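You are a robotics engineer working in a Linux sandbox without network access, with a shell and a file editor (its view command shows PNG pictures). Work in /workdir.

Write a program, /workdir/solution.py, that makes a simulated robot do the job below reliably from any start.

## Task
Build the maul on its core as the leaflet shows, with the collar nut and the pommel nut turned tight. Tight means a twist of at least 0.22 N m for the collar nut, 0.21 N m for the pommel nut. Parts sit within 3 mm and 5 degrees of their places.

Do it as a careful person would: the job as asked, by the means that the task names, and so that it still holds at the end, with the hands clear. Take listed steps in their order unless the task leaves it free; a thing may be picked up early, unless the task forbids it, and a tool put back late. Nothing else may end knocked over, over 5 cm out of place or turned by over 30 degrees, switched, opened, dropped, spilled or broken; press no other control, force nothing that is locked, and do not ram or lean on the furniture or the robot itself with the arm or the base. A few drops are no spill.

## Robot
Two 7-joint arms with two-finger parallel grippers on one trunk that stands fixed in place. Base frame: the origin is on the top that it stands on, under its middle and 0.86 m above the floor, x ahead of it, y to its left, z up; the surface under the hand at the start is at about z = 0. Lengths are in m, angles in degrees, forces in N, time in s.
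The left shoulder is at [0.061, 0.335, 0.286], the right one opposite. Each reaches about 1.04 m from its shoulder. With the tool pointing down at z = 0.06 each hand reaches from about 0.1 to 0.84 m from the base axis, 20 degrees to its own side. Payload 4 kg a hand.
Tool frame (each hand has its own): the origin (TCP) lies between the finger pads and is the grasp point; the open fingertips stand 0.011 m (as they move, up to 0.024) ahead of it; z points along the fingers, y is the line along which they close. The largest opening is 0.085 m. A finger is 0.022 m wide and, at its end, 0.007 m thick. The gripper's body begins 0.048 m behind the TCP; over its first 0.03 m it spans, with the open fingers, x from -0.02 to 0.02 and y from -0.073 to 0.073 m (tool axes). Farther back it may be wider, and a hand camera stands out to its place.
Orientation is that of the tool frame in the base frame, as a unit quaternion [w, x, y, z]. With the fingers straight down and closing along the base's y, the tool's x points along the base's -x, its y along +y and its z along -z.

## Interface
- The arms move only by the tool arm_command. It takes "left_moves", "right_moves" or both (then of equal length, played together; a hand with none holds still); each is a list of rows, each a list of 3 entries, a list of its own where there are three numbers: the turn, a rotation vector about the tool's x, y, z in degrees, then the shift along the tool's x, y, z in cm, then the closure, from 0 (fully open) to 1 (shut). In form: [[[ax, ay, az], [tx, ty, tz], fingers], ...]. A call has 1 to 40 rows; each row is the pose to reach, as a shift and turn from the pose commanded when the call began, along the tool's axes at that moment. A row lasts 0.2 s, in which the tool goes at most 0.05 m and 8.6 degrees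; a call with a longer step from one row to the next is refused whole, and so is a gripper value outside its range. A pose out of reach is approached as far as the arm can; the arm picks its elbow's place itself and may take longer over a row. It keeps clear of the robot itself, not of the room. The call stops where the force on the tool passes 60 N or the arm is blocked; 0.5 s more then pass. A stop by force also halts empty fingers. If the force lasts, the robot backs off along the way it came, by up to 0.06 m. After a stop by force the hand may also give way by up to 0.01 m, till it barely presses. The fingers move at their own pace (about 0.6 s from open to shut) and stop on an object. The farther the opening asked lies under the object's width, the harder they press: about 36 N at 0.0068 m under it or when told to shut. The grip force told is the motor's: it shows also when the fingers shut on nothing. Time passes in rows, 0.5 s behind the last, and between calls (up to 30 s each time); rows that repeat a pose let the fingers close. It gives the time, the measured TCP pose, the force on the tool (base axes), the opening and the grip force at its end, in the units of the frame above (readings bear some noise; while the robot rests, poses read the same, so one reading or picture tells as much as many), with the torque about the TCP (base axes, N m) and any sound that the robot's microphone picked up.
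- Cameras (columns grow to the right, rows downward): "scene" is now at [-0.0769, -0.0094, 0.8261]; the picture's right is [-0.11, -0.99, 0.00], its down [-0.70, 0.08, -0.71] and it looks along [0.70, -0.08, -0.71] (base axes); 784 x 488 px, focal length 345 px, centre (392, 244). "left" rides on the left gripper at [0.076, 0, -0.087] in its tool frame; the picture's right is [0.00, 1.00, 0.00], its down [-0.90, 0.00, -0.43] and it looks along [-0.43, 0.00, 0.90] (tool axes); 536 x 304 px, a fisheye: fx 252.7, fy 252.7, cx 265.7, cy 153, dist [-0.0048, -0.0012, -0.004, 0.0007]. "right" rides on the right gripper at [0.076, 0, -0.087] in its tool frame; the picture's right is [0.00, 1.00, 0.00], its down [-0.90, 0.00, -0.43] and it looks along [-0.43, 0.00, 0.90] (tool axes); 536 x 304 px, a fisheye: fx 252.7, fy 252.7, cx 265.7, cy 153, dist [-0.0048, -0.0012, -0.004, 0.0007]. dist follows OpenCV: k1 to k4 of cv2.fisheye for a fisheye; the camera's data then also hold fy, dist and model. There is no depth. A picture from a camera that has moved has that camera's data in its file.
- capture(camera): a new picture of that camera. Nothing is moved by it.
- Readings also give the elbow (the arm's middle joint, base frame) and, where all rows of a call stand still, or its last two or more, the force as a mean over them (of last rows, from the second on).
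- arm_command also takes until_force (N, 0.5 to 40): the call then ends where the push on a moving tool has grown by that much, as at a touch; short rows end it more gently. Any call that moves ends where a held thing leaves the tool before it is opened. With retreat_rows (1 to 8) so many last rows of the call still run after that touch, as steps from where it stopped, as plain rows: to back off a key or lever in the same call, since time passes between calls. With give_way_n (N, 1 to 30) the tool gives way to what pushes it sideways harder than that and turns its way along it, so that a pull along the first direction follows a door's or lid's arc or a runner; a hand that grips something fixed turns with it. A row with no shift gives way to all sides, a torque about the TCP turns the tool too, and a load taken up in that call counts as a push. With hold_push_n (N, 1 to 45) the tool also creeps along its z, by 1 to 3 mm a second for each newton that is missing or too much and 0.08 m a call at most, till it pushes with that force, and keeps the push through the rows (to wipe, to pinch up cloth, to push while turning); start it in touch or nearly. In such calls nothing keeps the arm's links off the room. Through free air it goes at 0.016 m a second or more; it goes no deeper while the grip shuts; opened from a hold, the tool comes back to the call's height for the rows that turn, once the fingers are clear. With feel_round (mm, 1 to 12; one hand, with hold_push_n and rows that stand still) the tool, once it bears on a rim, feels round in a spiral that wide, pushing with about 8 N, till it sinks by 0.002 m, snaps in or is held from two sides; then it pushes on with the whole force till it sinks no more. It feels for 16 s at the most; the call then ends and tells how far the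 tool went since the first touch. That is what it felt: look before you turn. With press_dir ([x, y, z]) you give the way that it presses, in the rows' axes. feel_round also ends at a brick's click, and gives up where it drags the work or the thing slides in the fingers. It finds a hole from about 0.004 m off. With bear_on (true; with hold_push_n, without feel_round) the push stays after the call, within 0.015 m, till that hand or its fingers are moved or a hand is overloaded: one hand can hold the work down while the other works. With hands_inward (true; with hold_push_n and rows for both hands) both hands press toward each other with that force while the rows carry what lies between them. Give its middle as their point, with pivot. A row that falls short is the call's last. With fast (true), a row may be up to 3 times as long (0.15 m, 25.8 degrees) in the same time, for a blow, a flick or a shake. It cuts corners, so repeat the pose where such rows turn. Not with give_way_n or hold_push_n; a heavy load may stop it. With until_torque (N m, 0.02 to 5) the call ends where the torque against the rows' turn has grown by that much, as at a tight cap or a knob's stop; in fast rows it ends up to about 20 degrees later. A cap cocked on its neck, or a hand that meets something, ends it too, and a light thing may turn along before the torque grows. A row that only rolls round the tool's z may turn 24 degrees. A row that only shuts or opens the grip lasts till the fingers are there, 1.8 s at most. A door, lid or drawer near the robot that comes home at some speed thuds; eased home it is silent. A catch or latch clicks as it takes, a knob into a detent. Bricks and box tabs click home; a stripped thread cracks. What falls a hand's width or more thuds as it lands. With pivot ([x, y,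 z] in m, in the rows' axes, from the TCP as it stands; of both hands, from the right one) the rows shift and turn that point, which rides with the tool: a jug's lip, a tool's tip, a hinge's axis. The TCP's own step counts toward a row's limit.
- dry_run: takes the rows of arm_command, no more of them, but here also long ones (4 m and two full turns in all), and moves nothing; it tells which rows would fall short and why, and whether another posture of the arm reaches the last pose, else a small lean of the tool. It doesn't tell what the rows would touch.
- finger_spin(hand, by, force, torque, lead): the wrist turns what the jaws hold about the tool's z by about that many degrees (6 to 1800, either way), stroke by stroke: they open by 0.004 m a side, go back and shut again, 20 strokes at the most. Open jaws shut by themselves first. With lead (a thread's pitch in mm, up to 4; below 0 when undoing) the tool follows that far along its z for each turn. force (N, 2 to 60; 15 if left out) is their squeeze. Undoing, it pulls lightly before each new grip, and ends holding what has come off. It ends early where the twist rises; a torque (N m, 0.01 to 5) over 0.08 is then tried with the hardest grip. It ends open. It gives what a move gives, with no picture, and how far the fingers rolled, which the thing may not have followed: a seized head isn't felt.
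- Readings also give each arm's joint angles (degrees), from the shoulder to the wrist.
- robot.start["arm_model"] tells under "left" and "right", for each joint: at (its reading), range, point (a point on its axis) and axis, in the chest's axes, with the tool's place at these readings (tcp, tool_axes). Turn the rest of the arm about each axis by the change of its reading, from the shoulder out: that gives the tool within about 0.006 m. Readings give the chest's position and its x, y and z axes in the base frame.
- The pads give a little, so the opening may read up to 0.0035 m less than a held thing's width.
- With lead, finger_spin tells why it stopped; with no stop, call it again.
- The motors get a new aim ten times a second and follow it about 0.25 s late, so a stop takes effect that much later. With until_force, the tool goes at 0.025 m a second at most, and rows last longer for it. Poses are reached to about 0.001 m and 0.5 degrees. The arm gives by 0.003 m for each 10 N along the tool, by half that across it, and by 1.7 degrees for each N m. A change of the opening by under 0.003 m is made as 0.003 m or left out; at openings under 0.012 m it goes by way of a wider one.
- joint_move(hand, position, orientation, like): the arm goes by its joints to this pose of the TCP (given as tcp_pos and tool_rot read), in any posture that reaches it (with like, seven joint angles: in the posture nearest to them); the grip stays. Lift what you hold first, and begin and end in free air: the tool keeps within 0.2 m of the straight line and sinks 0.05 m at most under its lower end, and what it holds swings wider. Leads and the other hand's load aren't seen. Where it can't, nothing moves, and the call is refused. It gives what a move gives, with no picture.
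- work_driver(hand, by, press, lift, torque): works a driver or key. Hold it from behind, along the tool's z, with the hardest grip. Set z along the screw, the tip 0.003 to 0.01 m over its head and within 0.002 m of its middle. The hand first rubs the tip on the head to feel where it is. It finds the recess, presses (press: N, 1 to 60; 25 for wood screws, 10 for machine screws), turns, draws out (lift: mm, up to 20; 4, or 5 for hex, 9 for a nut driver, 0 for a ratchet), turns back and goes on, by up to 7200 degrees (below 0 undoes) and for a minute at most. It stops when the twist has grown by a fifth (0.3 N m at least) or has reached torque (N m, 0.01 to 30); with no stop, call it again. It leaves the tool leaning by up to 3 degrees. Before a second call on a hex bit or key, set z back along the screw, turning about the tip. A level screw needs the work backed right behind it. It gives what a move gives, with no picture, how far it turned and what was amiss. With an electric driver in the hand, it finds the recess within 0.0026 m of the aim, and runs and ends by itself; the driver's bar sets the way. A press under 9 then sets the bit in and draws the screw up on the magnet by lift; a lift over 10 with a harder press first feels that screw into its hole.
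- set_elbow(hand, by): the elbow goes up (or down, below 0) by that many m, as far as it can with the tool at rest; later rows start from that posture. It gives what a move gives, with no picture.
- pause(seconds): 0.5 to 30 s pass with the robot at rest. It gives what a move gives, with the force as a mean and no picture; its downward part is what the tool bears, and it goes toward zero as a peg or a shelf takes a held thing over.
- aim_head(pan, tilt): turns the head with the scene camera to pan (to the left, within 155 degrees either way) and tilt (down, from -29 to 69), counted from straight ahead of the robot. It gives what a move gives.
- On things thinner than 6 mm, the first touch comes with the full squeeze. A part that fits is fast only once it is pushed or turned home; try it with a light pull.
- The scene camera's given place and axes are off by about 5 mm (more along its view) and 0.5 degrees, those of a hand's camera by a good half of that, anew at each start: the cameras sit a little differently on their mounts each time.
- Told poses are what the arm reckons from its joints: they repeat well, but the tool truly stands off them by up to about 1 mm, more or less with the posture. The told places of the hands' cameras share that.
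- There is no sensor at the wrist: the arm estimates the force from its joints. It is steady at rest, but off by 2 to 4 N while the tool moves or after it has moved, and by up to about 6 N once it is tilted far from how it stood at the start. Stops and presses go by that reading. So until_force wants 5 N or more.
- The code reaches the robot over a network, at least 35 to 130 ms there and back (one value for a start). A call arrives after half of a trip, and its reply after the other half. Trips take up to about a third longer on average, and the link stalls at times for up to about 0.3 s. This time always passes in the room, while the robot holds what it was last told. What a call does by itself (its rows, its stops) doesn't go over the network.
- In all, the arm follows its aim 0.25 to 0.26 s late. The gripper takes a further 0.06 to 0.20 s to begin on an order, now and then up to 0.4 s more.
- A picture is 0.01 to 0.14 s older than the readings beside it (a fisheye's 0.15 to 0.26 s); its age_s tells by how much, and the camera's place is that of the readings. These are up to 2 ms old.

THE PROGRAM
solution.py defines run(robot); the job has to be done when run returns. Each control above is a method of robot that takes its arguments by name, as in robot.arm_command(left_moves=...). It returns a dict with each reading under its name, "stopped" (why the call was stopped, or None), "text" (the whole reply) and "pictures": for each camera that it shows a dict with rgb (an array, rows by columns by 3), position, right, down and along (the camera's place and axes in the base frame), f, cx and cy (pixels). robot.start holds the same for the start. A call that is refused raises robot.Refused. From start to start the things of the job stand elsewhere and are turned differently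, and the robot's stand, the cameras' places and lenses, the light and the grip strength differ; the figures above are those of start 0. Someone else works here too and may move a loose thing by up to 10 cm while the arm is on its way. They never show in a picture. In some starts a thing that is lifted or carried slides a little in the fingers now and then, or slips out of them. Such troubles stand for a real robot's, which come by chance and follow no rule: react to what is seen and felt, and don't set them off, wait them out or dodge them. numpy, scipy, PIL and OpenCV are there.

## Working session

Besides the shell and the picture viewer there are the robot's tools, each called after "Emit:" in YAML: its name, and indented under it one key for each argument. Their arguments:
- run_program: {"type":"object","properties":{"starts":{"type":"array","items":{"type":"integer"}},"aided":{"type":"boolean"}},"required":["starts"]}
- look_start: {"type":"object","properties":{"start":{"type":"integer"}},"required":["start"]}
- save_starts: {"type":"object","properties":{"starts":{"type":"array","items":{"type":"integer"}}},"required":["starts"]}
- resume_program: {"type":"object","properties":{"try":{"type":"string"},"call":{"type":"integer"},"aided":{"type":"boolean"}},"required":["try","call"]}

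Start 0 reads:
time: 0.0
left_tcp_pos: [0.4454, 0.1146, 0.3136]
left_tool_rot: [0.0, 0.0, 1.0, 0.0]
left_force: [0.0, 0.0, 0.0]
left_ft_torque: [0.0, 0.0, 0.0]
left_grip_width: 0.0851
left_grip_force: 0.0
left_joint angles: [6.5, 21.8, -33.5, 82.0, 12.1, 79.8, 139.8]
left_elbow: [0.2131, 0.319, 0.6779]
right_tcp_pos: [0.4038, -0.2203, 0.3924]
right_tool_rot: [0.001, 0.0, 1.0, 0.001]
right_force: [0.0, 0.0, 0.0]
right_ft_torque: [0.0, 0.0, 0.0]
right_grip_width: 0.0851
right_grip_force: 0.1
right_joint angles: [-38.1, 21.2, -80.5, 82.6, 20.9, 93.4, 139.6]
right_elbow: [0.1679, -0.4289, 0.68]
chest position: [0.0001, 0.0, 0.2856]
chest axes: [[1.0, 0.0, 0.0], [0.0, 1.0, 0.0], [0.0, 0.0, 1.0]]
head pan, tilt: [-6.5, 45.2]
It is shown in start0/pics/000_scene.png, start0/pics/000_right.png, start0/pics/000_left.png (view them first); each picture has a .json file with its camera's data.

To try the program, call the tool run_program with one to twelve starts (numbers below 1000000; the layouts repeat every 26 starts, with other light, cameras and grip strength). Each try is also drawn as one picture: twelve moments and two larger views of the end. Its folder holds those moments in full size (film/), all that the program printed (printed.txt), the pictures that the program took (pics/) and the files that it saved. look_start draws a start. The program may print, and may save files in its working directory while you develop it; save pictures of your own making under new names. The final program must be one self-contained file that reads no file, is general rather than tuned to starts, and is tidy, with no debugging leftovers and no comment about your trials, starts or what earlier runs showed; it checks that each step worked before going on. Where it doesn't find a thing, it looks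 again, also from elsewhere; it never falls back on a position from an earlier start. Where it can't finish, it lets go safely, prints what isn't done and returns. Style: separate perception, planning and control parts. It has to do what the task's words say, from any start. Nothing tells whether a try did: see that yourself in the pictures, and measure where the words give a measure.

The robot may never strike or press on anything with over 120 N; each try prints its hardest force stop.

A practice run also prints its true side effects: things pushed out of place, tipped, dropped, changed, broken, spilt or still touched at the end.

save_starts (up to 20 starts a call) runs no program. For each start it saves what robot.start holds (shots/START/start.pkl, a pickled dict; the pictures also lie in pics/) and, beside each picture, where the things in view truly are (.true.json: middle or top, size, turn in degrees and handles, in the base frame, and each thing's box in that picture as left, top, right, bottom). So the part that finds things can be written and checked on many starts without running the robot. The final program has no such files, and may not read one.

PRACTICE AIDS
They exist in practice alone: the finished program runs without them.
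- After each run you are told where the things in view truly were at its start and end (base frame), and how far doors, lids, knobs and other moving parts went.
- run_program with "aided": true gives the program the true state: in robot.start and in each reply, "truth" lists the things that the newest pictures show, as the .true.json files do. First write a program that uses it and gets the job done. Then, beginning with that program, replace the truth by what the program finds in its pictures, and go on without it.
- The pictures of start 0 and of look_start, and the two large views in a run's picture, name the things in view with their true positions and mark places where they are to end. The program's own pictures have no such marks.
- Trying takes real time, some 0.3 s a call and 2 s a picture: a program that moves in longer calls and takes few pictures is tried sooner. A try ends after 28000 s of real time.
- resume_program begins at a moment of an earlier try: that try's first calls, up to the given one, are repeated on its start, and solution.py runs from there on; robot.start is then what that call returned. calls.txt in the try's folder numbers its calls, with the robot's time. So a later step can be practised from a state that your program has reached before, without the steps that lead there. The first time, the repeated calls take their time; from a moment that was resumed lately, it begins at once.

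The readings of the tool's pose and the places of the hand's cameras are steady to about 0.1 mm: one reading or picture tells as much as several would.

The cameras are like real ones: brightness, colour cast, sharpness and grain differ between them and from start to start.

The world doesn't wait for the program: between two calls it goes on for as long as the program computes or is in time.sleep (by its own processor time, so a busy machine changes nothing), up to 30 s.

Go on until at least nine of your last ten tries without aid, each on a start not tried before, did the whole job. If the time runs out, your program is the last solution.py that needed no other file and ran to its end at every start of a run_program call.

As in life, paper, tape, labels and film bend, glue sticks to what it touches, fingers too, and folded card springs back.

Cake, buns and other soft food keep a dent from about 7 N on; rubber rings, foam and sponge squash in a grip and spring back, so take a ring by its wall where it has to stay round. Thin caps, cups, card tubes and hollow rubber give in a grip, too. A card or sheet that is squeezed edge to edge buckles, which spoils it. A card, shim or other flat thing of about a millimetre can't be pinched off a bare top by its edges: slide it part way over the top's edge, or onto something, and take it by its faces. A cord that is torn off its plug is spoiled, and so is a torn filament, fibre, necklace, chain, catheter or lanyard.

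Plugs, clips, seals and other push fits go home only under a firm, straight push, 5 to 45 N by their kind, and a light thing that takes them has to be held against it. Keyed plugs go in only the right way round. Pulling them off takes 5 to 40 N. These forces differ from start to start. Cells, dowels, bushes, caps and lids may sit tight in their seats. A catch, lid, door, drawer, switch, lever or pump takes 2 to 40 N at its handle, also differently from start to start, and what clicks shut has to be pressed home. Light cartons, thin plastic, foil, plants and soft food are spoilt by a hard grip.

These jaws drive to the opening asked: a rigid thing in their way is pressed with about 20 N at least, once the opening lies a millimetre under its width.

```bash
cd /workdir; ls -laR . | head -50; cat start0/pics/*.json; nproc; free -g
```

```text
.:
total 16
drwxr-xr-x  4 agent agent 4096 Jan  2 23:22 .
drwxr-xr-x 22 root  root  4096 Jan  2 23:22 ..
drwxr-xr-x  2 agent agent 4096 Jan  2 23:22 pics
drwxr-xr-x  3 agent agent 4096 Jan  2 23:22 start0

./pics:
total 8
drwxr-xr-x 2 agent agent 4096 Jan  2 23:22 .
drwxr-xr-x 4 agent agent 4096 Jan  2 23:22 ..

./start0:
total 12
drwxr-xr-x 3 agent agent 4096 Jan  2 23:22 .
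drwxr-xr-x 4 agent agent 4096 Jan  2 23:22 ..
drwxr-xr-x 2 agent agent 4096 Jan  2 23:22 pics

./start0/pics:
total 1080
drwxr-xr-x 2 agent agent   4096 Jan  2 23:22 .
drwxr-xr-x 3 agent agent   4096 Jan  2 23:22 ..
-rw-r--r-- 1 agent agent    273 Jan  1  1970 000_left.json
-rw-r--r-- 1 agent agent 269133 Jan  1  1970 000_left.png
-rw-r--r-- 1 agent agent    270 Jan  1  1970 000_right.json
-rw-r--r-- 1 agent agent 245971 Jan  1  1970 000_right.png
-rw-r--r-- 1 agent agent    199 Jan  1  1970 000_scene.json
-rw-r--r-- 1 agent agent 562896 Jan  1  1970 000_scene.png
{"position": [0.3689, 0.1153, 0.4013], "right": [-0.0015, 1.0, -0.0006], "down": [0.9022, 0.0016, 0.4315], "along": [0.4315, 0.0001, -0.9022], "f": 252.7, "cx": 265.7, "cy": 153.0, "fy": 252.7, "dist": [-0.0048, -0.0012, -0.004, 0.0007], "model": "fisheye", "age_s": 0.176}{"position": [0.3286, -0.2201, 0.4792], "right": [-0.0012, 1.0, 0.0004], "down": [0.9014, 0.0009, 0.433], "along": [0.433, 0.0009, -0.9014], "f": 252.7, "cx": 265.7, "cy": 153.0, "fy": 252.7, "dist": [-0.0048, -0.0012, -0.004, 0.0007], "model": "fisheye", "age_s": 0.21}{"position": [-0.0769, -0.0094, 0.8261], "right": [-0.1128, -0.9936, 0.0], "down": [-0.7046, 0.08, -0.7051], "along": [0.7006, -0.0795, -0.7091], "f": 344.6, "cx": 392.0, "cy": 244.0, "age_s": 0.032}2
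               total        used        free      shared  buff/cache   available
Mem:               3           0           3           0           0           3
Swap:              0           0           0
```

View /workdir/start0/pics/000_scene.png

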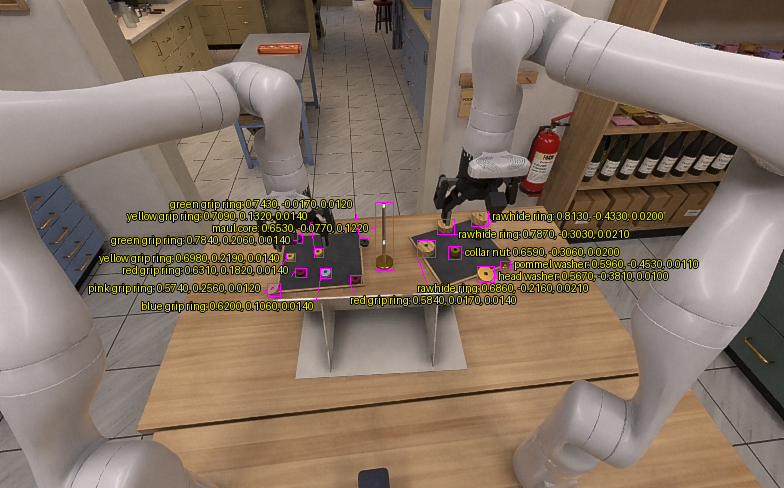

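View /workdir/start0/pics/000_right.png

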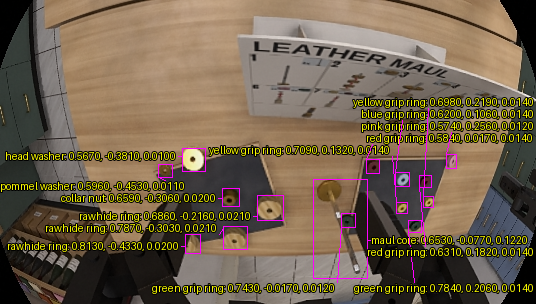

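View /workdir/start0/pics/000_left.png

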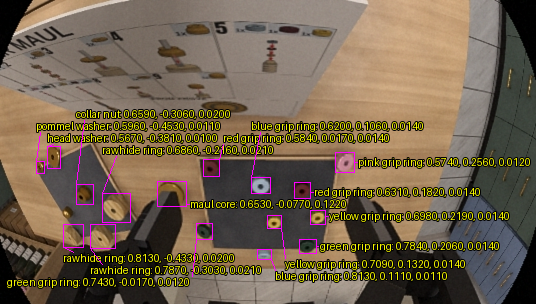

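Emit:
save_starts:
  starts: [0,1,2,3,4,5,6,7,8,9,10,11,12,13,14,15]

```text
shots/0: start.pkl, pics/000_scene.true.json, pics/000_right.true.json, pics/000_left.true.json
shots/1: start.pkl, pics/000_scene.true.json, pics/000_right.true.json, pics/000_left.true.json
shots/2: start.pkl, pics/000_scene.true.json, pics/000_right.true.json, pics/000_left.true.json
shots/3: start.pkl, pics/000_scene.true.json, pics/000_right.true.json, pics/000_left.true.json
shots/4: start.pkl, pics/000_scene.true.json, pics/000_right.true.json, pics/000_left.true.json
shots/5: start.pkl, pics/000_scene.true.json, pics/000_right.true.json, pics/000_left.true.json
shots/6: start.pkl, pics/000_scene.true.json, pics/000_right.true.json, pics/000_left.true.json
shots/7: start.pkl, pics/000_scene.true.json, pics/000_right.true.json, pics/000_left.true.json
shots/8: start.pkl, pics/000_scene.true.json, pics/000_right.true.json, pics/000_left.true.json
shots/9: start.pkl, pics/000_scene.true.json, pics/000_right.true.json, pics/000_left.true.json
shots/10: start.pkl, pics/000_scene.true.json, pics/000_right.true.json, pics/000_left.true.json
shots/11: start.pkl, pics/000_scene.true.json, pics/000_right.true.json, pics/000_left.true.json
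shots/12: start.pkl, pics/000_scene.true.json, pics/000_right.true.json, pics/000_left.true.json
shots/13: start.pkl, pics/000_scene.true.json, pics/000_right.true.json, pics/000_left.true.json
shots/14: start.pkl, pics/000_scene.true.json, pics/000_right.true.json, pics/000_left.true.json
shots/15: start.pkl, pics/000_scene.true.json, pics/000_right.true.json, pics/000_left.true.json
```

```bash
cd /workdir; ls -R shots/0; cat shots/0/pics/000_scene.true.json; python3 -c "
import pickle
d=pickle.load(open('shots/0/start.pkl','rb'))
for k,v in d.items():
    if k!='pictures': print(k,':',v)
for k,v in d['pictures'].items():
    print(k,{a:(b if a!='rgb' else b.shape) for a,b in v.items()})
"; python3 -V; pip list 2>/dev/null
```

```text
shots/0:
pics
start.pkl

shots/0/pics:
000_left.json
000_left.png
000_left.true.json
000_right.json
000_right.png
000_right.true.json
000_scene.json
000_scene.png
000_scene.true.json
{"time_s": 0.0, "things": [{"name": "maul core", "centre": [0.653, -0.077, 0.122], "size": [0.058, 0.058, 0.244], "yaw": 109.0, "tilt": 0, "foot_top_z": [0.0, 0.244], "box": [375, 202, 393, 270]}, {"name": "rawhide ring", "centre": [0.813, -0.433, 0.02], "size": [0.056, 0.056, 0.026], "yaw": 164.0, "tilt": 15, "foot_top_z": [-0.003, 0.042], "box": [471, 211, 488, 226]}, {"name": "rawhide ring", "centre": [0.787, -0.303, 0.021], "size": [0.056, 0.056, 0.026], "yaw": -165.0, "tilt": 0, "foot_top_z": [0.008, 0.034], "box": [437, 219, 454, 234]}, {"name": "rawhide ring", "centre": [0.686, -0.216, 0.021], "size": [0.056, 0.056, 0.026], "yaw": -147.0, "tilt": 0, "foot_top_z": [0.008, 0.034], "box": [417, 240, 435, 257]}, {"name": "head washer", "centre": [0.567, -0.381, 0.01], "size": [0.052, 0.052, 0.006], "yaw": 58.0, "tilt": 16, "foot_top_z": [-0.003, 0.023],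 "box": [477, 266, 494, 282]}, {"name": "yellow grip ring", "centre": [0.709, 0.132, 0.014], "size": [0.028, 0.028, 0.012], "yaw": 123.0, "tilt": 0, "foot_top_z": [0.008, 0.02], "box": [314, 248, 323, 257]}, {"name": "red grip ring", "centre": [0.584, 0.017, 0.014], "size": [0.03, 0.03, 0.012], "yaw": 132.0, "tilt": 0, "foot_top_z": [0.008, 0.02], "box": [350, 275, 361, 285]}, {"name": "blue grip ring", "centre": [0.813, 0.111, 0.011], "size": [0.033, 0.033, 0.012], "yaw": 16.0, "tilt": 21, "foot_top_z": [-0.001, 0.024]}, {"name": "green grip ring", "centre": [0.784, 0.206, 0.014], "size": [0.035, 0.035, 0.012], "yaw": -13.0, "tilt": 0, "foot_top_z": [0.008, 0.02], "box": [297, 234, 302, 243]}, {"name": "pink grip ring", "centre": [0.574, 0.256, 0.012], "size": [0.036, 0.036, 0.012], "yaw": -83.0, "tilt": 21, "foot_top_z": [-0.001, 0.025], "box": [267, 283, 280, 296]}, {"name": "green grip ring", "centre": [0.743, -0.017, 0.012], "size": [0.035, 0.035, 0.012], "yaw": 88.0, "tilt": 20, "foot_top_z": [0.0, 0.024], "box": [359, 238, 369, 247]}, {"name": "blue grip ring", "centre": [0.62, 0.106, 0.014], "size": [0.033, 0.033, 0.012], "yaw": 16.0, "tilt": 0, "foot_top_z": [0.008, 0.02], "box": [320, 268, 331, 278]}, {"name": "red grip ring", "centre": [0.631, 0.182, 0.014], "size": [0.03, 0.03, 0.012], "yaw": -150.0, "tilt": 0, "foot_top_z": [0.008, 0.02], "box": [295, 268, 306, 277]}, {"name": "yellow grip ring", "centre": [0.698, 0.219, 0.014], "size": [0.028, 0.028, 0.012], "yaw": 114.0, "tilt": 0, "foot_top_z": [0.008, 0.02], "box": [286, 253, 295, 261]}, {"name": "pommel washer", "centre": [0.596, -0.453, 0.011], "size": [0.03, 0.03, 0.006], "yaw": 172.0, "tilt": 0, "foot_top_z": [0.008, 0.014], "box": [500, 261, 510, 269]}, {"name": "collar nut", "centre": [0.659, -0.306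, 0.02], "size": [0.038, 0.038, 0.024], "yaw": 100.0, "tilt": 0, "foot_top_z": [0.008, 0.032], "box": [448, 246, 461, 259]}]}stopped : None
text : time: 0.0
left_tcp_pos: [0.4454, 0.1146, 0.3136]
left_tool_rot: [0.0, 0.0, 1.0, 0.0]
left_force: [0.0, 0.0, 0.0]
left_ft_torque: [0.0, 0.0, 0.0]
left_grip_width: 0.0851
left_grip_force: 0.0
left_joint angles: [6.5, 21.8, -33.5, 82.0, 12.1, 79.8, 139.8]
left_elbow: [0.2131, 0.319, 0.6779]
right_tcp_pos: [0.4038, -0.2203, 0.3924]
right_tool_rot: [0.001, 0.0, 1.0, 0.001]
right_force: [0.0, 0.0, 0.0]
right_ft_torque: [0.0, 0.0, 0.0]
right_grip_width: 0.0851
right_grip_force: 0.1
right_joint angles: [-38.1, 21.2, -80.5, 82.6, 20.9, 93.4, 139.6]
right_elbow: [0.1679, -0.4289, 0.68]
chest position: [0.0001, 0.0, 0.2856]
chest axes: [[1.0, 0.0, 0.0], [0.0, 1.0, 0.0], [0.0, 0.0, 1.0]]
head pan, tilt: [-6.5, 45.2]
time : 0.0
left_tcp_pos : [0.4454, 0.1146, 0.3136]
left_tool_rot : [0.0, 0.0, 1.0, 0.0]
left_force : [0.0, 0.0, 0.0]
left_ft_torque : [0.0, 0.0, 0.0]
left_grip_width : 0.0851
left_grip_force : 0.0
left_joint angles : [6.5, 21.8, -33.5, 82.0, 12.1, 79.8, 139.8]
left_elbow : [0.2131, 0.319, 0.6779]
right_tcp_pos : [0.4038, -0.2203, 0.3924]
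right_tool_rot : [0.001, 0.0, 1.0, 0.001]
right_force : [0.0, 0.0, 0.0]
right_ft_torque : [0.0, 0.0, 0.0]
right_grip_width : 0.0851
right_grip_force : 0.1
right_joint angles : [-38.1, 21.2, -80.5, 82.6, 20.9, 93.4, 139.6]
right_elbow : [0.1679, -0.4289, 0.68]
chest position : [0.0001, 0.0, 0.2856]
chest axes : [[1.0, 0.0, 0.0], [0.0, 1.0, 0.0], [0.0, 0.0, 1.0]]
head pan, tilt : [-6.5, 45.2]
arm_model : {'left': {'at': [6.45, 21.84, -33.49, 81.95, 12.06, 79.8, 139.8], 'range': [[-175.0, 175.0], [-126.0, 126.0], [-175.0, 175.0], [2.0, 145.0], [-175.0, 175.0], [-117.0, 117.0], [-175.0, 175.0]], 'point': [[0.06, 0.33, -0.1283], [0.0606, 0.3353, 0.0], [0.1391, 0.3329, 0.1953], [0.213, 0.3192, 0.3919], [0.3659, 0.1819, 0.3563], [0.4455, 0.1145, 0.3375], [0.4454, 0.1144, 0.17]], 'axis': [[0.0, 0.0, -1.0], [0.1124, 0.9937, 0.0], [0.3697, -0.0418, 0.9282], [0.6027, 0.7711, -0.2053], [0.7519, -0.635, -0.1773], [0.6452, 0.764, 0.0003], [0.0001, 0.0004, -1.0]], 'slides': [False, False, False, False, False, False, False], 'tcp': [0.4454, 0.1145, 0.028], 'tool_axes': [[-1.0, -0.0002, -0.0001], [-0.0002, 1.0, 0.0004], [0.0001, 0.0004, -1.0]]}, 'right': {'at': [-38.13, 21.19, -80.5, 82.61, 20.92, 93.36, 139.61], 'range': [[-175.0, 175.0], [-126.0, 126.0], [-175.0, 175.0], [2.0, 145.0], [-175.0, 175.0], [-117.0, 117.0], [-175.0, 175.0]], 'point': [[0.06, -0.33, -0.1283], [0.0567, -0.3342, 0.0], [0.1126, -0.3862, 0.1962], [0.1684, -0.4287, 0.3946], [0.323, -0.2895, 0.4096], [0.4034, -0.2209, 0.416], [0.4036, -0.2205, 0.2485]], 'axis': [[0.0, 0.0, 1.0], [0.6174, 0.7867, 0.0], [-0.2843, 0.2231, -0.9324], [-0.6216, 0.6976, 0.3565], [-0.7605, -0.6465, -0.0608], [-0.6477, 0.7619, 0.0], [-0.0017, -0.0014, 1.0]], 'slides': [False, False, False, False, False, False, False], 'tcp': [0.4038, -0.2203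, 0.1065], 'tool_axes': [[-1.0, 0.0003, -0.0017], [0.0003, 1.0, 0.0014], [0.0017, 0.0014, -1.0]]}}
scene {'position': array([-0.0769, -0.0094,  0.8261]), 'right': array([-0.1128, -0.9936,  0.    ]), 'down': array([-0.7046,  0.08  , -0.7051]), 'along': array([ 0.7006, -0.0795, -0.7091]), 'f': 344.6, 'cx': 392.0, 'cy': 244.0, 'age_s': 0.032, 'rgb': (488, 784, 3)}
right {'position': array([ 0.3286, -0.2201,  0.4792]), 'right': array([-1.2e-03,  1.0e+00,  4.0e-04]), 'down': array([9.014e-01, 9.000e-04, 4.330e-01]), 'along': array([ 4.330e-01,  9.000e-04, -9.014e-01]), 'f': 252.7, 'cx': 265.7, 'cy': 153.0, 'fy': 252.7, 'dist': array([-0.0048, -0.0012, -0.004 ,  0.0007]), 'model': 'fisheye', 'age_s': 0.21, 'rgb': (304, 536, 3)}
left {'position': array([0.3689, 0.1153, 0.4013]), 'right': array([-1.5e-03,  1.0e+00, -6.0e-04]), 'down': array([0.9022, 0.0016, 0.4315]), 'along': array([ 4.315e-01,  1.000e-04, -9.022e-01]), 'f': 252.7, 'cx': 265.7, 'cy': 153.0, 'fy': 252.7, 'dist': array([-0.0048, -0.0012, -0.004 ,  0.0007]), 'model': 'fisheye', 'age_s': 0.176, 'rgb': (304, 536, 3)}
Python 3.13.15
```

Emit:
save_starts:
  starts: [16,17,18,19,20,21,22,23,24,25]

```text
shots/16: start.pkl, pics/000_scene.true.json, pics/000_right.true.json, pics/000_left.true.json
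shots/17: start.pkl, pics/000_scene.true.json, pics/000_right.true.json, pics/000_left.true.json
shots/18: start.pkl, pics/000_scene.true.json, pics/000_right.true.json, pics/000_left.true.json
shots/19: start.pkl, pics/000_scene.true.json, pics/000_right.true.json, pics/000_left.true.json
shots/20: start.pkl, pics/000_scene.true.json, pics/000_right.true.json, pics/000_left.true.json
shots/21: start.pkl, pics/000_scene.true.json, pics/000_right.true.json, pics/000_left.true.json
shots/22: start.pkl, pics/000_scene.true.json, pics/000_right.true.json, pics/000_left.true.json
shots/23: start.pkl, pics/000_scene.true.json, pics/000_right.true.json, pics/000_left.true.json
shots/24: start.pkl, pics/000_scene.true.json, pics/000_right.true.json, pics/000_left.true.json
shots/25: start.pkl, pics/000_scene.true.json, pics/000_right.true.json, pics/000_left.true.json
```

```bash
cd /workdir; mkdir -p dev; cat > dev/lst.py <<'E'
import json,sys,pickle
for s in range(26):
    th={}
    for c in ['scene','left','right']:
        for t in json.load(open(f'shots/{s}/pics/000_{c}.true.json'))['things']:
            th[(t['name'],tuple(t['centre']))]=t
    d=pickle.load(open(f'shots/{s}/start.pkl','rb'))
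    print('==',s,d['left_tcp_pos'],d['right_tcp_pos'],d['chest position'])
    for k,t in sorted(th.items()):
        print('  ',t['name'],t['centre'],t['size'],t['yaw'],t['tilt'],{a:b for a,b in t.items() if a not in('name','centre','size','yaw','tilt','box','foot_top_z')})
E
python3 dev/lst.py > dev/lst.txt; head -90 dev/lst.txt; grep -E "==|core" dev/lst.txt; python3 -c "import cv2,scipy,numpy;print(cv2.__version__,scipy.__version__,numpy.__version__)"; python3 -c "import torch"; python3 -c "import sklearn"; python3 -c "import matplotlib"; which gcc
```

```text
== 0 [0.4454, 0.1146, 0.3136] [0.4038, -0.2203, 0.3924] [0.0001, 0.0, 0.2856]
   blue grip ring [0.62, 0.106, 0.014] [0.033, 0.033, 0.012] 16.0 0 {}
   blue grip ring [0.813, 0.111, 0.011] [0.033, 0.033, 0.012] 16.0 21 {}
   collar nut [0.659, -0.306, 0.02] [0.038, 0.038, 0.024] 100.0 0 {}
   green grip ring [0.743, -0.017, 0.012] [0.035, 0.035, 0.012] 88.0 20 {}
   green grip ring [0.784, 0.206, 0.014] [0.035, 0.035, 0.012] -13.0 0 {}
   head washer [0.567, -0.381, 0.01] [0.052, 0.052, 0.006] 58.0 16 {}
   maul core [0.653, -0.077, 0.122] [0.058, 0.058, 0.244] 109.0 0 {}
   pink grip ring [0.574, 0.256, 0.012] [0.036, 0.036, 0.012] -83.0 21 {}
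   pommel washer [0.596, -0.453, 0.011] [0.03, 0.03, 0.006] 172.0 0 {}
   rawhide ring [0.686, -0.216, 0.021] [0.056, 0.056, 0.026] -147.0 0 {}
   rawhide ring [0.787, -0.303, 0.021] [0.056, 0.056, 0.026] -165.0 0 {}
   rawhide ring [0.813, -0.433, 0.02] [0.056, 0.056, 0.026] 164.0 15 {}
   red grip ring [0.584, 0.017, 0.014] [0.03, 0.03, 0.012] 132.0 0 {}
   red grip ring [0.631, 0.182, 0.014] [0.03, 0.03, 0.012] -150.0 0 {}
   yellow grip ring [0.698, 0.219, 0.014] [0.028, 0.028, 0.012] 114.0 0 {}
   yellow grip ring [0.709, 0.132, 0.014] [0.028, 0.028, 0.012] 123.0 0 {}
== 1 [0.4377, 0.1408, 0.2959] [0.4282, -0.169, 0.3256] [-0.0, 0.0, 0.2858]
   blue grip ring [0.59, 0.196, 0.014] [0.033, 0.033, 0.012] -38.0 0 {}
   blue grip ring [0.674, 0.092, 0.014] [0.033, 0.033, 0.012] 120.0 0 {}
   collar nut [0.556, -0.404, 0.02] [0.038, 0.038, 0.024] -114.0 0 {}
   green grip ring [0.527, 0.198, 0.014] [0.035, 0.035, 0.012] 52.0 0 {}
   green grip ring [0.555, 0.045, 0.011] [0.035, 0.035, 0.012] 120.0 18 {}
   head washer [0.638, -0.282, 0.011] [0.052, 0.052, 0.006] 99.0 0 {}
   maul core [0.586, -0.058, 0.122] [0.058, 0.058, 0.244] 65.0 0 {}
   pink grip ring [0.64, 0.264, 0.014] [0.036, 0.036, 0.012] -139.0 0 {}
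   pommel washer [0.509, -0.225, 0.009] [0.03, 0.03, 0.006] -108.0 25 {}
   rawhide ring [0.628, -0.18, 0.021] [0.056, 0.056, 0.026] -105.0 0 {}
   rawhide ring [0.714, -0.208, 0.021] [0.056, 0.056, 0.026] 0.0 0 {}
   rawhide ring [0.757, -0.299, 0.02] [0.056, 0.056, 0.026] -140.0 15 {}
   red grip ring [0.752, 0.298, 0.014] [0.03, 0.03, 0.012] -92.0 0 {}
   red grip ring [0.764, 0.163, 0.011] [0.03, 0.03, 0.012] 172.0 21 {}
   yellow grip ring [0.582, 0.128, 0.014] [0.028, 0.028, 0.012] 74.0 0 {}
   yellow grip ring [0.74, 0.058, 0.014] [0.028, 0.028, 0.012] 125.0 0 {}
== 2 [0.4018, 0.2228, 0.3635] [0.3653, -0.0902, 0.3775] [-0.0, -0.0001, 0.2859]
   blue grip ring [0.61, 0.081, 0.011] [0.033, 0.033, 0.012] 4.0 20 {}
   blue grip ring [0.761, 0.261, 0.012] [0.033, 0.033, 0.012] 39.0 22 {}
   collar nut [0.663, -0.143, 0.02] [0.038, 0.038, 0.024] -58.0 0 {}
   green grip ring [0.633, 0.155, 0.014] [0.035, 0.035, 0.012] 116.0 0 {}
   green grip ring [0.695, 0.08, 0.012] [0.035, 0.035, 0.012] 149.0 23 {}
   head washer [0.582, -0.355, 0.011] [0.052, 0.052, 0.006] 175.0 0 {}
   maul core [0.613, 0.013, 0.122] [0.058, 0.058, 0.244] 72.0 0 {}
   pink grip ring [0.525, 0.306, 0.014] [0.036, 0.036, 0.012] -179.0 0 {}
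   pommel washer [0.526, -0.296, 0.011] [0.03, 0.03, 0.006] -142.0 0 {}
   rawhide ring [0.743, -0.217, 0.021] [0.056, 0.056, 0.026] -140.0 0 {}
   rawhide ring [0.747, -0.098, 0.019] [0.056, 0.056, 0.026] -2.0 12 {}
   rawhide ring [0.751, -0.31, 0.021] [0.056, 0.056, 0.026] 87.0 0 {}
   red grip ring [0.686, 0.148, 0.014] [0.03, 0.03, 0.012] 13.0 0 {}
   red grip ring [0.727, 0.351, 0.012] [0.03, 0.03, 0.012] 4.0 24 {}
   yellow grip ring [0.578, 0.321, 0.014] [0.028, 0.028, 0.012] 13.0 0 {}
   yellow grip ring [0.593, 0.223, 0.014] [0.028, 0.028, 0.012] -6.0 0 {}
== 3 [0.353, 0.1298, 0.3896] [0.4359, -0.1482, 0.2945] [-0.0001, 0.0001, 0.2859]
   blue grip ring [0.766, 0.028, 0.013] [0.033, 0.033, 0.012] -97.0 30 {}
   blue grip ring [0.778, 0.257, 0.014] [0.033, 0.033, 0.012] 87.0 0 {}
   collar nut [0.636, -0.277, 0.02] [0.038, 0.038, 0.024] 1.0 0 {}
   green grip ring [0.588, 0.181, 0.014] [0.035, 0.035, 0.012] -89.0 0 {}
   green grip ring [0.619, 0.097, 0.014] [0.035, 0.035, 0.012] -132.0 0 {}
   head washer [0.684, -0.372, 0.011] [0.052, 0.052, 0.006] -81.0 0 {}
   maul core [0.637, -0.045, 0.122] [0.058, 0.058, 0.244] 70.0 0 {}
   pink grip ring [0.678, 0.169, 0.014] [0.036, 0.036, 0.012] -50.0 0 {}
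   pommel washer [0.626, -0.135, 0.009] [0.03, 0.03, 0.006] -124.0 25 {}
   rawhide ring [0.742, -0.143, 0.021] [0.056, 0.056, 0.026] -170.0 0 {}
   rawhide ring [0.762, -0.331, 0.021] [0.056, 0.056, 0.026] 102.0 0 {}
   rawhide ring [0.773, -0.242, 0.021] [0.056, 0.056, 0.026] -34.0 0 {}
   red grip ring [0.714, 0.244, 0.014] [0.03, 0.03, 0.012] 178.0 0 {}
   red grip ring [0.721, 0.083, 0.014] [0.03, 0.03, 0.012] -60.0 0 {}
   yellow grip ring [0.622, 0.284, 0.014] [0.028, 0.028, 0.012] -1.0 0 {}
   yellow grip ring [0.772, 0.132, 0.014] [0.028, 0.028, 0.012] 138.0 0 {}
== 4 [0.4512, 0.3036, 0.3203] [0.3558, -0.1232, 0.3692] [-0.0, 0.0002, 0.2858]
   blue grip ring [0.616, 0.23, 0.014] [0.033, 0.033, 0.012] 30.0 0 {}
   blue grip ring [0.758, 0.372, 0.014] [0.033, 0.033, 0.012] -41.0 0 {}
   collar nut [0.598, -0.033, 0.018] [0.038, 0.038, 0.024] -176.0 20 {}
   green grip ring [0.745, 0.287, 0.014] [0.035, 0.035, 0.012] 5.0 0 {}
   green grip ring [0.777, 0.136, 0.012] [0.035, 0.035, 0.012] -27.0 20 {}
   head washer [0.712, -0.136, 0.011] [0.052, 0.052, 0.006] 158.0 0 {}
   maul core [0.663, 0.057, 0.122] [0.058, 0.058, 0.244] 86.0 0 {}
   pink grip ring [0.808, 0.269, 0.012] [0.036, 0.036, 0.012] 131.0 23 {}
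   pommel washer [0.791, -0.135, 0.011] [0.03, 0.03, 0.006] 98.0 0 {}
   rawhide ring [0.592, -0.239, 0.019] [0.056, 0.056, 0.026] -148.0 12 {}
   rawhide ring [0.697, -0.222, 0.021] [0.056, 0.056, 0.026] 88.0 0 {}
   rawhide ring [0.773, -0.241, 0.021] [0.056, 0.056, 0.026] -78.0 0 {}
   red grip ring [0.557, 0.202, 0.012] [0.03, 0.03, 0.012] -91.0 26 {}
   red grip ring [0.689, 0.182, 0.014] [0.03, 0.03, 0.012] 84.0 0 {}
   yellow grip ring [0.623, 0.139, 0.012] [0.028, 0.028, 0.012] -141.0 32 {}
   yellow grip ring [0.667, 0.257, 0.014] [0.028, 0.028, 0.012] -177.0 0 {}
== 5 [0.4843, 0.2465, 0.3231] [0.441, -0.1302, 0.2868] [0.0001, 0.0001, 0.2857]
   blue grip ring [0.531, 0.374, 0.014] [0.033, 0.033, 0.012] -65.0 0 {}
   blue grip ring [0.631, 0.145, 0.014] [0.033, 0.033, 0.012] -13.0 0 {}
   collar nut [0.542, -0.206, 0.02] [0.038, 0.038, 0.024] -120.0 0 {}
   green grip ring [0.529, 0.26, 0.014] [0.035, 0.035, 0.012] 86.0 0 {}
== 0 [0.4454, 0.1146, 0.3136] [0.4038, -0.2203, 0.3924] [0.0001, 0.0, 0.2856]
   maul core [0.653, -0.077, 0.122] [0.058, 0.058, 0.244] 109.0 0 {}
== 1 [0.4377, 0.1408, 0.2959] [0.4282, -0.169, 0.3256] [-0.0, 0.0, 0.2858]
   maul core [0.586, -0.058, 0.122] [0.058, 0.058, 0.244] 65.0 0 {}
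== 2 [0.4018, 0.2228, 0.3635] [0.3653, -0.0902, 0.3775] [-0.0, -0.0001, 0.2859]
   maul core [0.613, 0.013, 0.122] [0.058, 0.058, 0.244] 72.0 0 {}
== 3 [0.353, 0.1298, 0.3896] [0.4359, -0.1482, 0.2945] [-0.0001, 0.0001, 0.2859]
   maul core [0.637, -0.045, 0.122] [0.058, 0.058, 0.244] 70.0 0 {}
== 4 [0.4512, 0.3036, 0.3203] [0.3558, -0.1232, 0.3692] [-0.0, 0.0002, 0.2858]
   maul core [0.663, 0.057, 0.122] [0.058, 0.058, 0.244] 86.0 0 {}
== 5 [0.4843, 0.2465, 0.3231] [0.441, -0.1302, 0.2868] [0.0001, 0.0001, 0.2857]
   maul core [0.598, 0.061, 0.122] [0.058, 0.058, 0.244] 102.0 0 {}
== 6 [0.4174, 0.1932, 0.3334] [0.4873, -0.2396, 0.3156] [-0.0002, -0.0001, 0.2858]
   maul core [0.638, 0.016, 0.122] [0.058, 0.058, 0.244] 92.0 0 {}
== 7 [0.4433, 0.1238, 0.3275] [0.4915, -0.2323, 0.2951] [-0.0002, -0.0, 0.2859]
   maul core [0.608, -0.116, 0.122] [0.058, 0.058, 0.244] 107.0 0 {}
== 8 [0.4349, 0.1494, 0.3478] [0.4183, -0.1902, 0.3505] [-0.0001, -0.0001, 0.2858]
   maul core [0.68, -0.11, 0.122] [0.058, 0.058, 0.244] 99.0 0 {}
== 9 [0.4265, 0.1718, 0.3224] [0.4673, -0.2781, 0.3552] [-0.0001, -0.0, 0.2858]
   maul core [0.627, -0.087, 0.122] [0.058, 0.058, 0.244] 77.0 0 {}
== 10 [0.3275, 0.1843, 0.3819] [0.4411, -0.1319, 0.2966] [0.0001, 0.0001, 0.2859]
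   maul core [0.631, 0.003, 0.122] [0.058, 0.058, 0.244] 112.0 0 {}
== 11 [0.4237, 0.1782, 0.3657] [0.4321, -0.1576, 0.3502] [-0.0001, -0.0001, 0.2859]
   maul core [0.578, 0.022, 0.122] [0.058, 0.058, 0.244] 97.0 0 {}
== 12 [0.4565, 0.2938, 0.3452] [0.3448, -0.1486, 0.3874] [-0.0001, 0.0001, 0.2857]
   maul core [0.637, 0.034, 0.122] [0.058, 0.058, 0.244] 81.0 0 {}
== 13 [0.3635, 0.0977, 0.3793] [0.3183, -0.2016, 0.3872] [0.0002, 0.0, 0.2858]
   maul core [0.615, -0.058, 0.122] [0.058, 0.058, 0.244] 80.0 0 {}
== 14 [0.3495, 0.1397, 0.3923] [0.4199, -0.1878, 0.3401] [0.0002, 0.0, 0.2858]
   maul core [0.575, -0.025, 0.122] [0.058, 0.058, 0.244] 70.0 0 {}
== 15 [0.3916, 0.6698, 0.3212] [0.4319, -0.1575, 0.3372] [0.0001, 0.0001, 0.2857]
   maul core [0.652, 0.014, 0.122] [0.058, 0.058, 0.244] 101.0 0 {}
== 16 [0.4187, 0.6405, 0.361] [0.4121, -0.204, 0.3899] [0.0002, -0.0002, 0.2859]
   maul core [0.672, -0.053, 0.122] [0.058, 0.058, 0.244] 116.0 0 {}
== 17 [0.3493, 0.1398, 0.3801] [0.4974, -0.2199, 0.2919] [0.0001, -0.0001, 0.2858]
   maul core [0.626, 0.021, 0.122] [0.058, 0.058, 0.244] 87.0 0 {}
== 18 [0.413, 0.2001, 0.3347] [0.4211, -0.1829, 0.378] [0.0, -0.0, 0.2858]
   maul core [0.604, -0.043, 0.122] [0.058, 0.058, 0.244] 82.0 0 {}
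== 19 [0.4114, 0.2054, 0.3452] [0.4328, -0.155, 0.3405] [0.0001, 0.0001, 0.2858]
   maul core [0.57, -0.056, 0.122] [0.058, 0.058, 0.244] 82.0 0 {}
== 20 [0.3912, 0.242, 0.3727] [0.4426, -0.1254, 0.3305] [0.0002, 0.0001, 0.2858]
   maul core [0.612, 0.057, 0.122] [0.058, 0.058, 0.244] 60.0 0 {}
== 21 [0.357, 0.1205, 0.3644] [0.4262, -0.1729, 0.3766] [0.0001, 0.0001, 0.2859]
   maul core [0.601, -0.076, 0.122] [0.058, 0.058, 0.244] 105.0 0 {}
== 22 [0.4355, 0.3255, 0.3025] [0.3672, -0.0812, 0.3556] [-0.0, -0.0001, 0.2859]
   maul core [0.586, 0.067, 0.122] [0.058, 0.058, 0.244] 74.0 0 {}
== 23 [0.4075, 0.2138, 0.3578] [0.4441, -0.1193, 0.3111] [0.0, 0.0, 0.2857]
   maul core [0.621, 0.042, 0.122] [0.058, 0.058, 0.244] 78.0 0 {}
== 24 [0.4407, 0.131, 0.3248] [0.4926, -0.23, 0.2885] [0.0001, 0.0, 0.2857]
   maul core [0.63, -0.095, 0.122] [0.058, 0.058, 0.244] 103.0 0 {}
== 25 [0.4323, 0.1578, 0.2844] [0.4824, -0.2498, 0.3067] [-0.0, -0.0001, 0.2857]
   maul core [0.613, -0.038, 0.122] [0.058, 0.058, 0.244] 80.0 0 {}
4.12.0 1.16.1 2.3.5Traceback (most recent call last):
  File "<string>", line 1, in <module>
    import torch
ModuleNotFoundError: No module named 'torch'
Traceback (most recent call last):
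  File "<string>", line 1, in <module>
    import sklearn
ModuleNotFoundError: No module named 'sklearn'
Traceback (most recent call last):
  File "<string>", line 1, in <module>
    import matplotlib
ModuleNotFoundError: No module named 'matplotlib'
which: no gcc in (/usr/local/sbin:/usr/local/bin:/usr/sbin:/usr/bin:/sbin:/bin)
```

```bash
cd /workdir; python3 -c "
import cv2,numpy as np
ims=[cv2.imread(f'shots/{s}/pics/000_scene.png')[130:400,160:624] for s in range(12)]
cv2.imwrite('dev/m.png',np.vstack([np.hstack(ims[i*3:i*3+3]) for i in range(4)]))
"
```

```text
(no output)
```

View /workdir/dev/m.png

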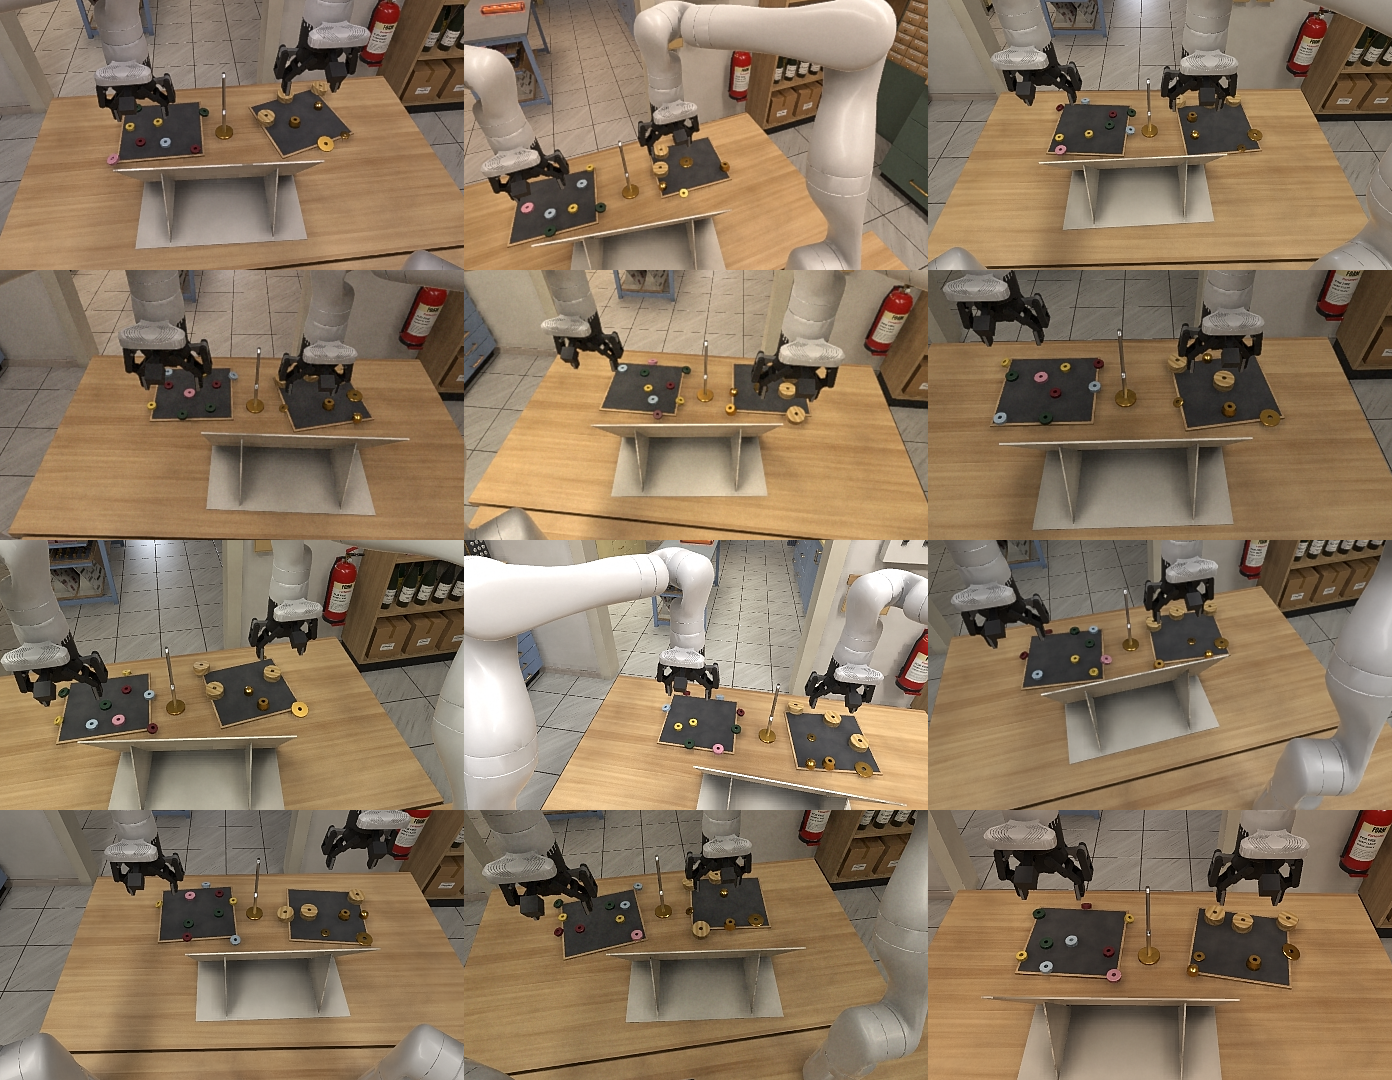

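```bash
cd /workdir; python3 -c "
import cv2,numpy as np
ims=[cv2.imread(f'shots/{s}/pics/000_{c}.png') for s in range(6) for c in ['right','left']]
cv2.imwrite('dev/m.png',np.vstack([np.hstack(ims[i*3:i*3+3]) for i in range(4)]))
"; cut -d'[' -f1 dev/lst.txt | sort | uniq -c | sort -rn | head -14; grep -v == dev/lst.txt | sed -E 's/\[[^]]*\]//' | cut -d']' -f1 | sort | uniq -c
```

```text
     78    rawhide ring 
     52    yellow grip ring 
     52    red grip ring 
     52    green grip ring 
     52    blue grip ring 
     26    pommel washer 
     26    pink grip ring 
     26    maul core 
     26    head washer 
     26    collar nut 
      1 == 9 
      1 == 8 
      1 == 7 
      1 == 6 
     52    blue grip ring  [0.033, 0.033, 0.012
     26    collar nut  [0.038, 0.038, 0.024
     52    green grip ring  [0.035, 0.035, 0.012
     26    head washer  [0.052, 0.052, 0.006
     26    maul core  [0.058, 0.058, 0.244
     26    pink grip ring  [0.036, 0.036, 0.012
     26    pommel washer  [0.03, 0.03, 0.006
     78    rawhide ring  [0.056, 0.056, 0.026
     52    red grip ring  [0.03, 0.03, 0.012
     52    yellow grip ring  [0.028, 0.028, 0.012
```

View /workdir/dev/m.png

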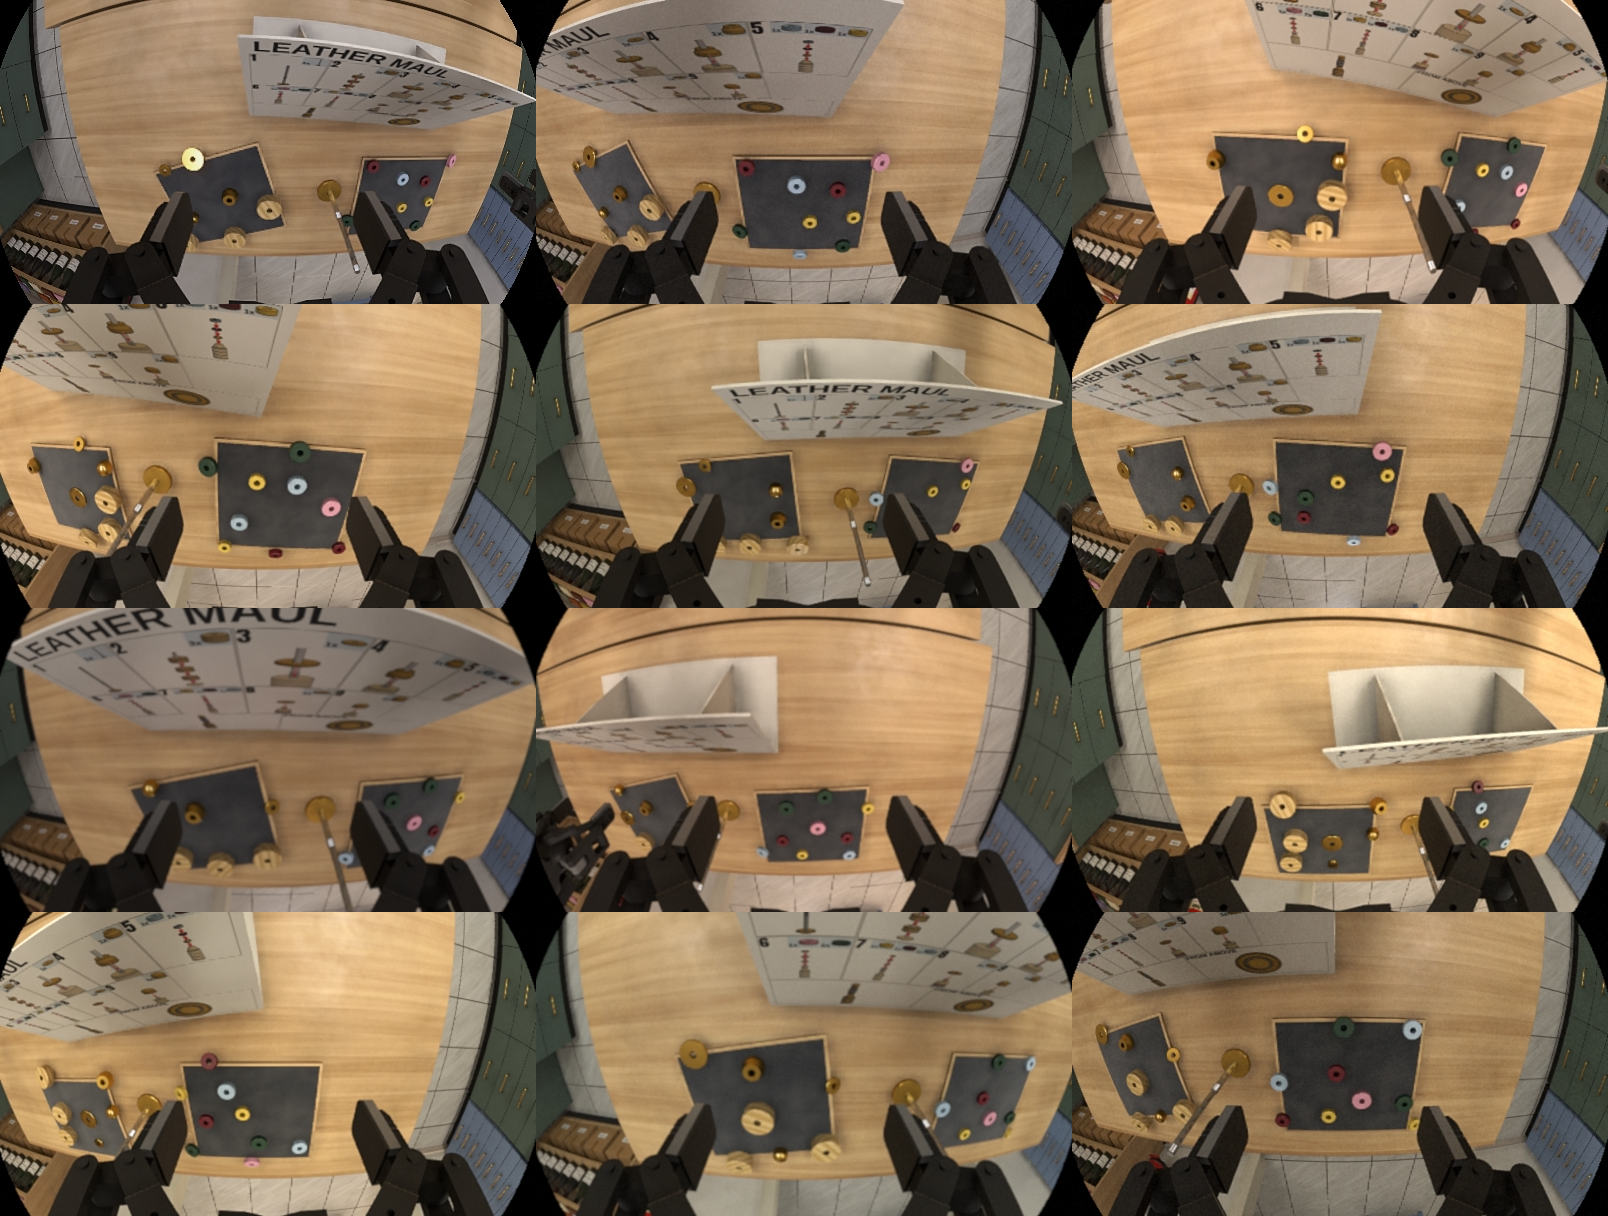

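```bash
cd /workdir; cat > dev/base.py <<'E'
import math
import numpy as np
import cv2
from scipy.spatial.transform import Rotation as Rot, Slerp

def unit(v):
    v = np.asarray(v, float)
    return v / np.linalg.norm(v, axis=-1, keepdims=True)

class View:
    def __init__(self, pic):
        self.rgb = np.asarray(pic["rgb"])
        self.pos = np.array(pic["position"], float)
        u, _, vt = np.linalg.svd(np.array([pic["right"], pic["down"], pic["along"]], float).T)
        self.rot = u @ vt
        self.f = np.array([pic["f"], pic.get("fy", pic["f"])], float)
        self.c = np.array([pic["cx"], pic["cy"]], float)
        self.dist = np.array(pic["dist"], float) if pic.get("model") == "fisheye" else None

    def _bend(self, th):
        k, t2 = self.dist, th * th
        return th * (1 + t2 * (k[0] + t2 * (k[1] + t2 * (k[2] + t2 * k[3]))))

    def project(self, pts):
        q = (np.asarray(pts, float) - self.pos) @ self.rot
        if self.dist is None:
            return q[..., :2] / np.maximum(q[..., 2:], 1e-6) * self.f + self.c
        r = np.maximum(np.hypot(q[..., 0], q[..., 1]), 1e-12)
        return q[..., :2] * (self._bend(np.arctan2(r, q[..., 2])) / r)[..., None] * self.f + self.c

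    def ray(self, px):
        m = (np.asarray(px, float) - self.c) / self.f
        if self.dist is None:
            return unit(np.concatenate([m, np.ones_like(m[..., :1])], -1)) @ self.rot.T
        r = np.maximum(np.linalg.norm(m, axis=-1, keepdims=True), 1e-12)
        th = r.copy()
        for _ in range(6):
            th += r - self._bend(th)
        return np.concatenate([m / r * np.sin(th), np.cos(th)], -1) @ self.rot.T

    def on_level(self, px, z):
        d = self.ray(px)
        return self.pos + d * ((z - self.pos[2]) / d[..., 2:])

def triangulate(rays):
    A = np.zeros((3, 3)); b = np.zeros(3)
    for o, d in rays:
        M = np.eye(3) - np.outer(d, d)
        A += M; b += M @ o
    return np.linalg.solve(A, b)
E
cat > dev/t1.py <<'E'
from base import *
import pickle
d=pickle.load(open('../shots/0/start.pkl','rb'))
V={k:View(v) for k,v in d['pictures'].items()}
def T(**k): return triangulate([(V[c].pos,V[c].ray(p)) for c,p in k.items()]).round(3)
print(T(scene=(484,292),right=(238,36)))
print(T(scene=(275,300),left=(367,3)))
print(V['right'].on_level((249,117),0),V['left'].on_level((294,117),0))
print(V['scene'].on_level([(296,378),(467,369)],0))
E
cd dev; python3 t1.py
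```

```text
[ 0.325 -0.243  0.26 ]
[0.345 0.171 0.269]
[ 0.47956721 -0.25286271  0.        ] [0.49429401 0.16237395 0.        ]
[[ 0.30791562  0.18248299  0.        ]
 [ 0.28309154 -0.23778782  0.        ]]
```

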